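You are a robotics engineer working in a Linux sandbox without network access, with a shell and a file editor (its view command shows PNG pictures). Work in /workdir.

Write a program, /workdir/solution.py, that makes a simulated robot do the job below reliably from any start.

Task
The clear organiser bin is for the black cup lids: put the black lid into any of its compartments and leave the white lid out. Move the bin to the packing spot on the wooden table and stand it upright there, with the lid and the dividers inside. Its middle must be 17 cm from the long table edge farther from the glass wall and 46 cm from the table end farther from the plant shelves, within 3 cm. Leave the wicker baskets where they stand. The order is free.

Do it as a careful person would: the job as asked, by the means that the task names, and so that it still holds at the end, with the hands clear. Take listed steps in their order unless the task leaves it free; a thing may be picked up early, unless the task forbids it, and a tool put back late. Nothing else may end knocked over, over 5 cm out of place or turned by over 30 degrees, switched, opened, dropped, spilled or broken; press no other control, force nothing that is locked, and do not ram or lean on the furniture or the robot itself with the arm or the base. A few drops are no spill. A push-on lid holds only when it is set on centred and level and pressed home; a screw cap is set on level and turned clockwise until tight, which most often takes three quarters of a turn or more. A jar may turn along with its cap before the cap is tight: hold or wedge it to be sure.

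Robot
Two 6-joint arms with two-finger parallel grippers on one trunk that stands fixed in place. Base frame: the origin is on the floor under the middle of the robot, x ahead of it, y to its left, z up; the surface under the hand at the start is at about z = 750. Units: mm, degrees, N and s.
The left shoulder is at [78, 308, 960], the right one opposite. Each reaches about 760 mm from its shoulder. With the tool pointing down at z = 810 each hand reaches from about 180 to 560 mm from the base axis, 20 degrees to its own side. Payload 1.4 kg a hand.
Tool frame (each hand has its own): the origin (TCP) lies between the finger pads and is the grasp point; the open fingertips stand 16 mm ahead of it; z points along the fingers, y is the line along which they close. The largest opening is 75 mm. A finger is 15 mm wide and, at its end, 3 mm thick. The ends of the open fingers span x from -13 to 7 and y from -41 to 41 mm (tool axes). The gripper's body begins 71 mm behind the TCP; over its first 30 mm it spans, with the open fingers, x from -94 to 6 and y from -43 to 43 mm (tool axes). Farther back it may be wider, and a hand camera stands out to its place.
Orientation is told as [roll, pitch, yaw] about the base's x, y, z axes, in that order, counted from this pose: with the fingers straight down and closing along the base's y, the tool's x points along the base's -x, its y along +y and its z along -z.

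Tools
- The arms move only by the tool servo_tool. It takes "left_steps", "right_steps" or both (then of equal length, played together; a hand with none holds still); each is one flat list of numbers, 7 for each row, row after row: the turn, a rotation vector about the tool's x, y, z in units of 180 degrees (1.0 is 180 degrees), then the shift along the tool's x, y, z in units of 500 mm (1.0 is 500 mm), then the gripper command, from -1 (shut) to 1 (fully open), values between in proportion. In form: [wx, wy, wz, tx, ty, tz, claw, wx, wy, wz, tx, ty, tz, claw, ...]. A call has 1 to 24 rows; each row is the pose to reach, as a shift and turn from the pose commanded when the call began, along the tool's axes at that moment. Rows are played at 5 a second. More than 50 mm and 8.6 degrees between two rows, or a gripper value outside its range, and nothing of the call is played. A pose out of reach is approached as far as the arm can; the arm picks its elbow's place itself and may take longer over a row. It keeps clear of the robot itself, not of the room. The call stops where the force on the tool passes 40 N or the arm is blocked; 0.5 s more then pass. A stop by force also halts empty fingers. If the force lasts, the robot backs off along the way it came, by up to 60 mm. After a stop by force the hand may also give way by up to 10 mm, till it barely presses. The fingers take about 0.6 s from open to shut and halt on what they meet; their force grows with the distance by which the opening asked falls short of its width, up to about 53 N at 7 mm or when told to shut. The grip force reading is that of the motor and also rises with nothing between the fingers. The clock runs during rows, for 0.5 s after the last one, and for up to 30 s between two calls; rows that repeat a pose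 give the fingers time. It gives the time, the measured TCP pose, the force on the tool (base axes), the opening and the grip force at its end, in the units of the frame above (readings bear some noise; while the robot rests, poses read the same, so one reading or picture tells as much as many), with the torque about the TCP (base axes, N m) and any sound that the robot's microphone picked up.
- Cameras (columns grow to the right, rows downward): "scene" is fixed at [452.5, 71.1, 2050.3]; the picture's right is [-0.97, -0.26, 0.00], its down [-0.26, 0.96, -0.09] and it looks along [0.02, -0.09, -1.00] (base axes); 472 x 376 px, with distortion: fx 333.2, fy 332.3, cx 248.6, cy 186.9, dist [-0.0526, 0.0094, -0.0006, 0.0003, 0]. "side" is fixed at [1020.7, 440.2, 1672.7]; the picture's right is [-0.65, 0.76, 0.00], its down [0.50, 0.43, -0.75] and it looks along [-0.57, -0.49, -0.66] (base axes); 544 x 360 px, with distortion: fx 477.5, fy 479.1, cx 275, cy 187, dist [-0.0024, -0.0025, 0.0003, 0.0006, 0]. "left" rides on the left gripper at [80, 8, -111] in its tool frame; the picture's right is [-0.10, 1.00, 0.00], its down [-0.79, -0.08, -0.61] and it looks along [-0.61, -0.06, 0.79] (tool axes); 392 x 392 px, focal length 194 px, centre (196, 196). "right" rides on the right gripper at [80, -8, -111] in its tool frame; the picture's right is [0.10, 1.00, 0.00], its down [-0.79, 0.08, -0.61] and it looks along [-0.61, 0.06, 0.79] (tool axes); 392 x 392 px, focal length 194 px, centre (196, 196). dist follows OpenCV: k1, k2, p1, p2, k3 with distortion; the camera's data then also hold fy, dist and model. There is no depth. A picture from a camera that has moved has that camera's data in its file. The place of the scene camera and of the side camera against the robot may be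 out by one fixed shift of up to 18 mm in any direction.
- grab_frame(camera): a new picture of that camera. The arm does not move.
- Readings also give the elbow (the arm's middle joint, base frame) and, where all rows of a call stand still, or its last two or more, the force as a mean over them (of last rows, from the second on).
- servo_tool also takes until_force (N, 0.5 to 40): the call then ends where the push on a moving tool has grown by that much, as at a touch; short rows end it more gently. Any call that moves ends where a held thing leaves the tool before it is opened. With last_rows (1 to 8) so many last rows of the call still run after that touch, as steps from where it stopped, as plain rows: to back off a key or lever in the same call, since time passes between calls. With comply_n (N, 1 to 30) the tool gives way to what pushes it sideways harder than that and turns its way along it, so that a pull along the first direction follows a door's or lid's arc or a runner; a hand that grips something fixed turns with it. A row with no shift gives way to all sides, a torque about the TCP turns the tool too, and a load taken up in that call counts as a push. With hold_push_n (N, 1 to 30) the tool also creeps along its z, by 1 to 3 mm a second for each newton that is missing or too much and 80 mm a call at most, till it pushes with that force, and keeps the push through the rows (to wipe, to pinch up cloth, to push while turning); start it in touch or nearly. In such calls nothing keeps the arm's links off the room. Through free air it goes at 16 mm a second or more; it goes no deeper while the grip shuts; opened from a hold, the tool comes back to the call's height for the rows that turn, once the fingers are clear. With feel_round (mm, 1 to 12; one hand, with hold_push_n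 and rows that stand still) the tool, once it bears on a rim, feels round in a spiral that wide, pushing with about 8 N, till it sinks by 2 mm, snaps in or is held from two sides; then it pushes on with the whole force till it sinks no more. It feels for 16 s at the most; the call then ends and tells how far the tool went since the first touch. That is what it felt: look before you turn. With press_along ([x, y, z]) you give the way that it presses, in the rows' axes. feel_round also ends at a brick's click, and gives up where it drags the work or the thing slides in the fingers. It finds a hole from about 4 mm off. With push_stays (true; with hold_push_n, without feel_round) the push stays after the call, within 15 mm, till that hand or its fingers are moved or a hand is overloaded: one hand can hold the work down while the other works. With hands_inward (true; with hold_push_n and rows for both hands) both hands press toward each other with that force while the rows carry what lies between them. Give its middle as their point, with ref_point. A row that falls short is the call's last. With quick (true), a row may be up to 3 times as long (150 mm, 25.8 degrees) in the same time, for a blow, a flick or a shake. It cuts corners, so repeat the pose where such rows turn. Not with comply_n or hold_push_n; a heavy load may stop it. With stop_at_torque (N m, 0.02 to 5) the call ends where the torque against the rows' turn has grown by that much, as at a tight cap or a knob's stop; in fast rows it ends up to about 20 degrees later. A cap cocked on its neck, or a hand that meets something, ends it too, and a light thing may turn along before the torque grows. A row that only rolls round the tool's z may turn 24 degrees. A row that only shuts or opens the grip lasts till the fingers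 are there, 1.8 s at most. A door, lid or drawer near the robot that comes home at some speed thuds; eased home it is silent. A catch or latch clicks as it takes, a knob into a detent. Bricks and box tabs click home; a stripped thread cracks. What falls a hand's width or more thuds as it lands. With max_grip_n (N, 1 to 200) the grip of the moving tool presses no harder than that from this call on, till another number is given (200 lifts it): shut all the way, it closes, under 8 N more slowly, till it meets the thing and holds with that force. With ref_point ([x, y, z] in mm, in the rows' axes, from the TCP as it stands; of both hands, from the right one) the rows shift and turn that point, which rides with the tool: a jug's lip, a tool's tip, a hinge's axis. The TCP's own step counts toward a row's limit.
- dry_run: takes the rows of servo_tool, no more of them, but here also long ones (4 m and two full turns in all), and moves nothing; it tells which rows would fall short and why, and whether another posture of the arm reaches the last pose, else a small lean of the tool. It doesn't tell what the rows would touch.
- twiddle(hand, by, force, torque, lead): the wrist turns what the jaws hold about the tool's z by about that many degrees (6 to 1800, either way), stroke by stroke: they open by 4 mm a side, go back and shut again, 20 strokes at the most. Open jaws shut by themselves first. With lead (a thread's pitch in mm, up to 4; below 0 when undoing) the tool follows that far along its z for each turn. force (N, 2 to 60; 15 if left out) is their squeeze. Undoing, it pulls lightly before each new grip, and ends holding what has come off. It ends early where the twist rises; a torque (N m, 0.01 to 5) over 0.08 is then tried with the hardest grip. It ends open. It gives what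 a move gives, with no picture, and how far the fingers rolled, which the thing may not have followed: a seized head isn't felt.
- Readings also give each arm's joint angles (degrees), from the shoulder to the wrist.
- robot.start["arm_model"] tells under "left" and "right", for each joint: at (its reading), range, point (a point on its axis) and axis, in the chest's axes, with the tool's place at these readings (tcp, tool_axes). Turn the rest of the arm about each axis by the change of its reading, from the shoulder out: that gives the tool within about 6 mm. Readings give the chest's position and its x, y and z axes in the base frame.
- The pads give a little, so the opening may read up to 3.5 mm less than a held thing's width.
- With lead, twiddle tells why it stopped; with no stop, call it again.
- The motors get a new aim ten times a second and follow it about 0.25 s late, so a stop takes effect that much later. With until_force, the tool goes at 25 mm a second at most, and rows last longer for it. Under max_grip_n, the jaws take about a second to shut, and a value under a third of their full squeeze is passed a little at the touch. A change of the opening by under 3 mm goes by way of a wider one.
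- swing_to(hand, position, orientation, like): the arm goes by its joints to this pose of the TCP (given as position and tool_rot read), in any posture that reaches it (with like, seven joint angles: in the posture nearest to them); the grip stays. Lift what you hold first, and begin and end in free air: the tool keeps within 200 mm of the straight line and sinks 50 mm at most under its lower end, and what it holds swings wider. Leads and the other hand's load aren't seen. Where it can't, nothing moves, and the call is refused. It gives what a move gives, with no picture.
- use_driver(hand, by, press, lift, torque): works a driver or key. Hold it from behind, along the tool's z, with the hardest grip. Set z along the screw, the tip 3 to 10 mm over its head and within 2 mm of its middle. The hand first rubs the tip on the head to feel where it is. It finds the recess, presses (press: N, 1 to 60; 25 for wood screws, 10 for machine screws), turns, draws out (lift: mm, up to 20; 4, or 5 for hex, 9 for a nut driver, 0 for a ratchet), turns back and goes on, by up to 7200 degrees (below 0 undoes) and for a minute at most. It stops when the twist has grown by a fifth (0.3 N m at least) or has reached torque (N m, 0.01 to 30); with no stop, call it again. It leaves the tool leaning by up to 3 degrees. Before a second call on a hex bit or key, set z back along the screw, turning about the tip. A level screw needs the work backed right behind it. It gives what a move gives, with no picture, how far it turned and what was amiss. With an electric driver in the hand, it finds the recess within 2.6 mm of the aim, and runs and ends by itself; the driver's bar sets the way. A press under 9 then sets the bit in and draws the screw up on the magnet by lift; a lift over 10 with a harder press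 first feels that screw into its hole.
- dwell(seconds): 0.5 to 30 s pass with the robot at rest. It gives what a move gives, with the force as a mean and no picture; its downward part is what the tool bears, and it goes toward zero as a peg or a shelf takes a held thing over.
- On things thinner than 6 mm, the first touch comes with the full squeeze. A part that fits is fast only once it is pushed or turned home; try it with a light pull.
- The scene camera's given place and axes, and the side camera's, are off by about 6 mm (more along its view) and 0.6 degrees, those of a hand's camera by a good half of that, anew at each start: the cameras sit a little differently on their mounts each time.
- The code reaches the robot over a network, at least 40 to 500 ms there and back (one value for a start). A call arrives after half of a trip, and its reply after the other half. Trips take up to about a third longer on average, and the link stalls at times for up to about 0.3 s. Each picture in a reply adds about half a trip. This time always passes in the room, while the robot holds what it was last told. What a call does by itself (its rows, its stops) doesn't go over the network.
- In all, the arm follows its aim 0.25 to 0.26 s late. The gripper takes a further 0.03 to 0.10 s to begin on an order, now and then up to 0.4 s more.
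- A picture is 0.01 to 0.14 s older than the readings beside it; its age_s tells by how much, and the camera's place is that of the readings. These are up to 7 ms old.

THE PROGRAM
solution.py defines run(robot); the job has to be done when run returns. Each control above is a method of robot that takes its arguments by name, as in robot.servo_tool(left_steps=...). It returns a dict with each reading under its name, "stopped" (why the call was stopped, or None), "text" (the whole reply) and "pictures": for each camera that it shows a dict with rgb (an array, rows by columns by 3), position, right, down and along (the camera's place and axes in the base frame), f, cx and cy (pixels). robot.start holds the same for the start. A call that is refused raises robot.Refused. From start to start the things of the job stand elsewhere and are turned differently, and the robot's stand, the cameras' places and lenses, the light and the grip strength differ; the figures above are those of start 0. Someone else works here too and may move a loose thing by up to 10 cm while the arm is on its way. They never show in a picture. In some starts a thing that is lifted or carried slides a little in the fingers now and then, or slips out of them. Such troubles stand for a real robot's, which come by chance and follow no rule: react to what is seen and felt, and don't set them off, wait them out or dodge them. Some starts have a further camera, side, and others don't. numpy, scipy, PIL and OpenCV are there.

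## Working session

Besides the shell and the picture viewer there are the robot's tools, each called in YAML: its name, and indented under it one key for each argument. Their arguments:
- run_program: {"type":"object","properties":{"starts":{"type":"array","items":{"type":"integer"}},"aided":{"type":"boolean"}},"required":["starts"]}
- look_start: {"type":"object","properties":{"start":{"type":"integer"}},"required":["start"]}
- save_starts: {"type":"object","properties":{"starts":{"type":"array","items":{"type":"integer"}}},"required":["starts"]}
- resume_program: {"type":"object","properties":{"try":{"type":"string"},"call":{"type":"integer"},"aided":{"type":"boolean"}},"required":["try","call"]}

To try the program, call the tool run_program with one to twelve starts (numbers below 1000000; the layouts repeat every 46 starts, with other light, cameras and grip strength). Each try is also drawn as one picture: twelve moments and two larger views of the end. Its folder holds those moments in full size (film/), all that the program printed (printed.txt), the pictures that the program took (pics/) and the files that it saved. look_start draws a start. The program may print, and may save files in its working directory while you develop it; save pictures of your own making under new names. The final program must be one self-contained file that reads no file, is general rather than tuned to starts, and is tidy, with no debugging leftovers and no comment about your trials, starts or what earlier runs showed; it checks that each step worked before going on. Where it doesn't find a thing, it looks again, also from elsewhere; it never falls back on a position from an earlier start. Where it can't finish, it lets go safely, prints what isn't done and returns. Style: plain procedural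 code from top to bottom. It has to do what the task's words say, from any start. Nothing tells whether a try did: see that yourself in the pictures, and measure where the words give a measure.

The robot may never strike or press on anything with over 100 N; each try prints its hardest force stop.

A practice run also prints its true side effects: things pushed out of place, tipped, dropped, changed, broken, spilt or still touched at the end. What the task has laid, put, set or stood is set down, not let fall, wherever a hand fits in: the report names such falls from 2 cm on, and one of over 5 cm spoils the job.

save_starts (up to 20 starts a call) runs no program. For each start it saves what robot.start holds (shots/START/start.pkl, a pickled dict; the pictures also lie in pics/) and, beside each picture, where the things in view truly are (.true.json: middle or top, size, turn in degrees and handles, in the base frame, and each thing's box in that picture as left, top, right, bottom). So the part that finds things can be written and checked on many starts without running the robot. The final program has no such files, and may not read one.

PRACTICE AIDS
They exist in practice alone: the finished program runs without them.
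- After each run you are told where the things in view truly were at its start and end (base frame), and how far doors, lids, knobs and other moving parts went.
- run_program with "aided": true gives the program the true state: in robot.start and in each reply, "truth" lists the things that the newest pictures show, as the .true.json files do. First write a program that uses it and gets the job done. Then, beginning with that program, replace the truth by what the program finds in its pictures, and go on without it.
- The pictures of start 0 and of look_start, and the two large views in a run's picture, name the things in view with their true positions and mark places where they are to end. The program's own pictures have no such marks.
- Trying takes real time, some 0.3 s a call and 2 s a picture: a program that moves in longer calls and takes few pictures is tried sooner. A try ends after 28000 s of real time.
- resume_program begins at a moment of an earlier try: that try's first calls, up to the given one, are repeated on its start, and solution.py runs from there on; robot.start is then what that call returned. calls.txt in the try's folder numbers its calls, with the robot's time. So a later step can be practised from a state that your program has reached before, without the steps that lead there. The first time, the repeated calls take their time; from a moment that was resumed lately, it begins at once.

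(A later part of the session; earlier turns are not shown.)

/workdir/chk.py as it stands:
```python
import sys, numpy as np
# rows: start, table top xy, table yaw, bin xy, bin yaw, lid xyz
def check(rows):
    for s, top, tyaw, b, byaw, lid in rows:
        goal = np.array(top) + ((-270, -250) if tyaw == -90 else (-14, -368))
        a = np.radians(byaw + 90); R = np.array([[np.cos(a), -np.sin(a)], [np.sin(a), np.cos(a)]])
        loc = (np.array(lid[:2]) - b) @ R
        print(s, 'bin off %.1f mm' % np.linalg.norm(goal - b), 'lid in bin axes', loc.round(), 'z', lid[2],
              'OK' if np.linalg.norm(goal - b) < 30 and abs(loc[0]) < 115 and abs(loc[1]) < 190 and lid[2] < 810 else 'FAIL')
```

```bash
cd /workdir; python - <<'EOF'
from chk import check
R=[(1024,620,50,354,-196,-90,285,-68),(1025,720,100,448,-150,-89,378,-20),(1026,670,0,400,-249,-90,332,-127),(1027,720,50,446,-204,-92,384,-70),
(1028,670,0,397,-254,-92,335,-126),(1029,720,50,455,-203,-93,395,-81),(1030,720,0,449,-252,-91,384,-120),(1031,670,50,400,-201,-91,335,-69),
(1032,620,0,353,-247,-89,284,-120),(1033,620,0,353,-249,-92,289,-121),(1034,670,0,401,-252,-91,336,-131),(1035,670,100,397,-149,-92,333,-28),
(1036,620,50,351,-200,-89,282,-70),(1037,670,0,401,-249,-91,336,-126),(1038,720,50,449,-202,-90,387,-71),(1039,720,50,447,-202,-90,379,-71),
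(1040,720,0,446,-250,-89,376,-119),(1041,368,509,357,143,-73,294,115),(1042,720,50,449,-201,-92,387,-79),(1043,670,0,403,-249,-93,342,-127),
(1044,438,438,429,73,-45,297,111),(1045,670,50,402,-198,-93,341,-69),(1046,720,50,450,-199,-93,399,-80),(1047,620,50,349,-202,-91,283,-73),
(1048,670,100,396,-152,-92,336,-19),(1049,620,100,354,-155,-91,289,-31),(1051,670,50,401,-197,-89,331,-68),(1052,720,50,450,-201,-90,385,-71),
(1054,720,0,446,-249,-90,379,-117),(1055,620,50,352,-199,-91,285,-67),(1056,438,438,418,72,-46,281,118),(1057,720,50,458,-199,-89,388,-70),
(1058,620,100,352,-147,-91,287,-15),(1059,474,474,465,104,-47,332,148),(1060,670,50,401,-201,-89,333,-84),(1061,720,0,447,-247,-88,378,-119)]
check([(s,(tx,ty),-45 if ty>400 else -90,(bx,by),yaw,(lx,ly,763)) for s,tx,ty,bx,by,yaw,lx,ly in R])
EOF
cmp solution.py runs/079_start1061/solution.py && cmp solution.py runs/074_start1012/solution.py && echo same file
grep -n -E "open\(|pickle|truth|import |print\(" solution.py; grep -n "#" solution.py | grep -v -- "-----"
cat runs/07[4789]_start10*/printed.txt | sort | uniq -c
```

```text
1024 bin off 5.7 mm lid in bin axes [-69. 128.] z 763 OK
1025 bin off 2.0 mm lid in bin axes [-68. 131.] z 763 OK
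1026 bin off 1.0 mm lid in bin axes [-68. 122.] z 763 OK
1027 bin off 5.7 mm lid in bin axes [-67. 132.] z 763 OK
1028 bin off 5.0 mm lid in bin axes [-66. 126.] z 763 OK
1029 bin off 5.8 mm lid in bin axes [-66. 119.] z 763 OK
1030 bin off 2.2 mm lid in bin axes [-67. 131.] z 763 OK
1031 bin off 1.0 mm lid in bin axes [-67. 131.] z 763 OK
1032 bin off 4.2 mm lid in bin axes [-67. 128.] z 763 OK
1033 bin off 3.2 mm lid in bin axes [-68. 126.] z 763 OK
1034 bin off 2.2 mm lid in bin axes [-67. 120.] z 763 OK
1035 bin off 3.2 mm lid in bin axes [-68. 119.] z 763 OK
1036 bin off 1.0 mm lid in bin axes [-67. 131.] z 763 OK
1037 bin off 1.4 mm lid in bin axes [-67. 122.] z 763 OK
1038 bin off 2.2 mm lid in bin axes [-62. 131.] z 763 OK
1039 bin off 3.6 mm lid in bin axes [-68. 131.] z 763 OK
1040 bin off 4.0 mm lid in bin axes [-68. 132.] z 763 OK
1041 bin off 3.6 mm lid in bin axes [-68.  -8.] z 763 OK
1042 bin off 1.4 mm lid in bin axes [-66. 120.] z 763 OK
1043 bin off 3.2 mm lid in bin axes [-67. 119.] z 763 OK
1044 bin off 5.8 mm lid in bin axes [-66. 120.] z 763 OK
1045 bin off 2.8 mm lid in bin axes [-68. 126.] z 763 OK
1046 bin off 1.0 mm lid in bin axes [-57. 116.] z 763 OK
1047 bin off 2.2 mm lid in bin axes [-68. 128.] z 763 OK
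1048 bin off 4.5 mm lid in bin axes [-65. 131.] z 763 OK
1049 bin off 6.4 mm lid in bin axes [-67. 123.] z 763 OK
1051 bin off 3.2 mm lid in bin axes [-68. 130.] z 763 OK
1052 bin off 1.0 mm lid in bin axes [-65. 130.] z 763 OK
1054 bin off 4.1 mm lid in bin axes [-67. 132.] z 763 OK
1055 bin off 2.2 mm lid in bin axes [-69. 131.] z 763 OK
1056 bin off 6.3 mm lid in bin axes [-67. 128.] z 763 OK
1057 bin off 8.1 mm lid in bin axes [-68. 130.] z 763 OK
1058 bin off 3.6 mm lid in bin axes [-67. 131.] z 763 OK
1059 bin off 5.4 mm lid in bin axes [-67. 123.] z 763 OK
1060 bin off 1.4 mm lid in bin axes [-66. 118.] z 763 OK
1061 bin off 4.2 mm lid in bin axes [-64. 130.] z 763 OK
same file
10:from contextlib import suppress
11:from itertools import product
12:from types import SimpleNamespace
14:import cv2
15:import numpy as np
16:from scipy.spatial.transform import Rotation
1078:        print('Setback:', setback)
1093:            print('Done: the bin stands on its spot with the black lid in it.')
1100:    print('Not done:', bot.undone)
19:SPOT = (170.0, 460.0, 0.0)          # from the table's near right corner
20:EDGE_RIM, END_RIM = 5.0, 10.0       # the table reaches this far beyond the border seen from above
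22:# The bin's bright edges from the middle of its foot, left half; the low wall is at -x.
29:# Their straight, level stretches: middle, axis along which they run, length.
38:COVER_HEIGHT = 103.0                # of the lidded basket
39:OVERHANG_DEPTH = 17.0               # how far the lid's middle is to lie behind the cover's edge for the pinch
40:FIRST_DEPTH, GRIP_DEPTH = 9.0, 28.0  # how far the lid reaches behind the TCP when pinched and when carried
41:CARRY_PITCH = 36.0                  # up to this the lid rests on the lower finger even if the grip gives
42:RELEASE_PITCH = 52.0                # of the hand when it stands the lid in the bin
43:LAST_PITCH, LAST_LEAN = 60.0, 35.0  # of the hand and of the lid when that leaves the finger
46:PLATE_FRONT = 165.0                 # of the plate that carries the arms
49:# Outlines of the open fingertips as the left hand's camera sees them, in the tool's axes.
55:WRIST = np.array([-44.0, 0, -166])  # where the last two joints' axes meet, in the tool's axes
57:JOINTS = [0, 1, 3, 4, 5, 6]         # the entries of a joint reading that move
925:            with suppress(Setback):     # the loose lid may count as lost; shutting the fingers tells whether it is
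     48 Done: the bin stands on its spot with the black lid in it.
      1 Setback: the left hand stopped: stopped in row 4 (left hand): the held thing left the tool; the commanded pose is now the measured one
     11 Setback: the lid is not where it was
```

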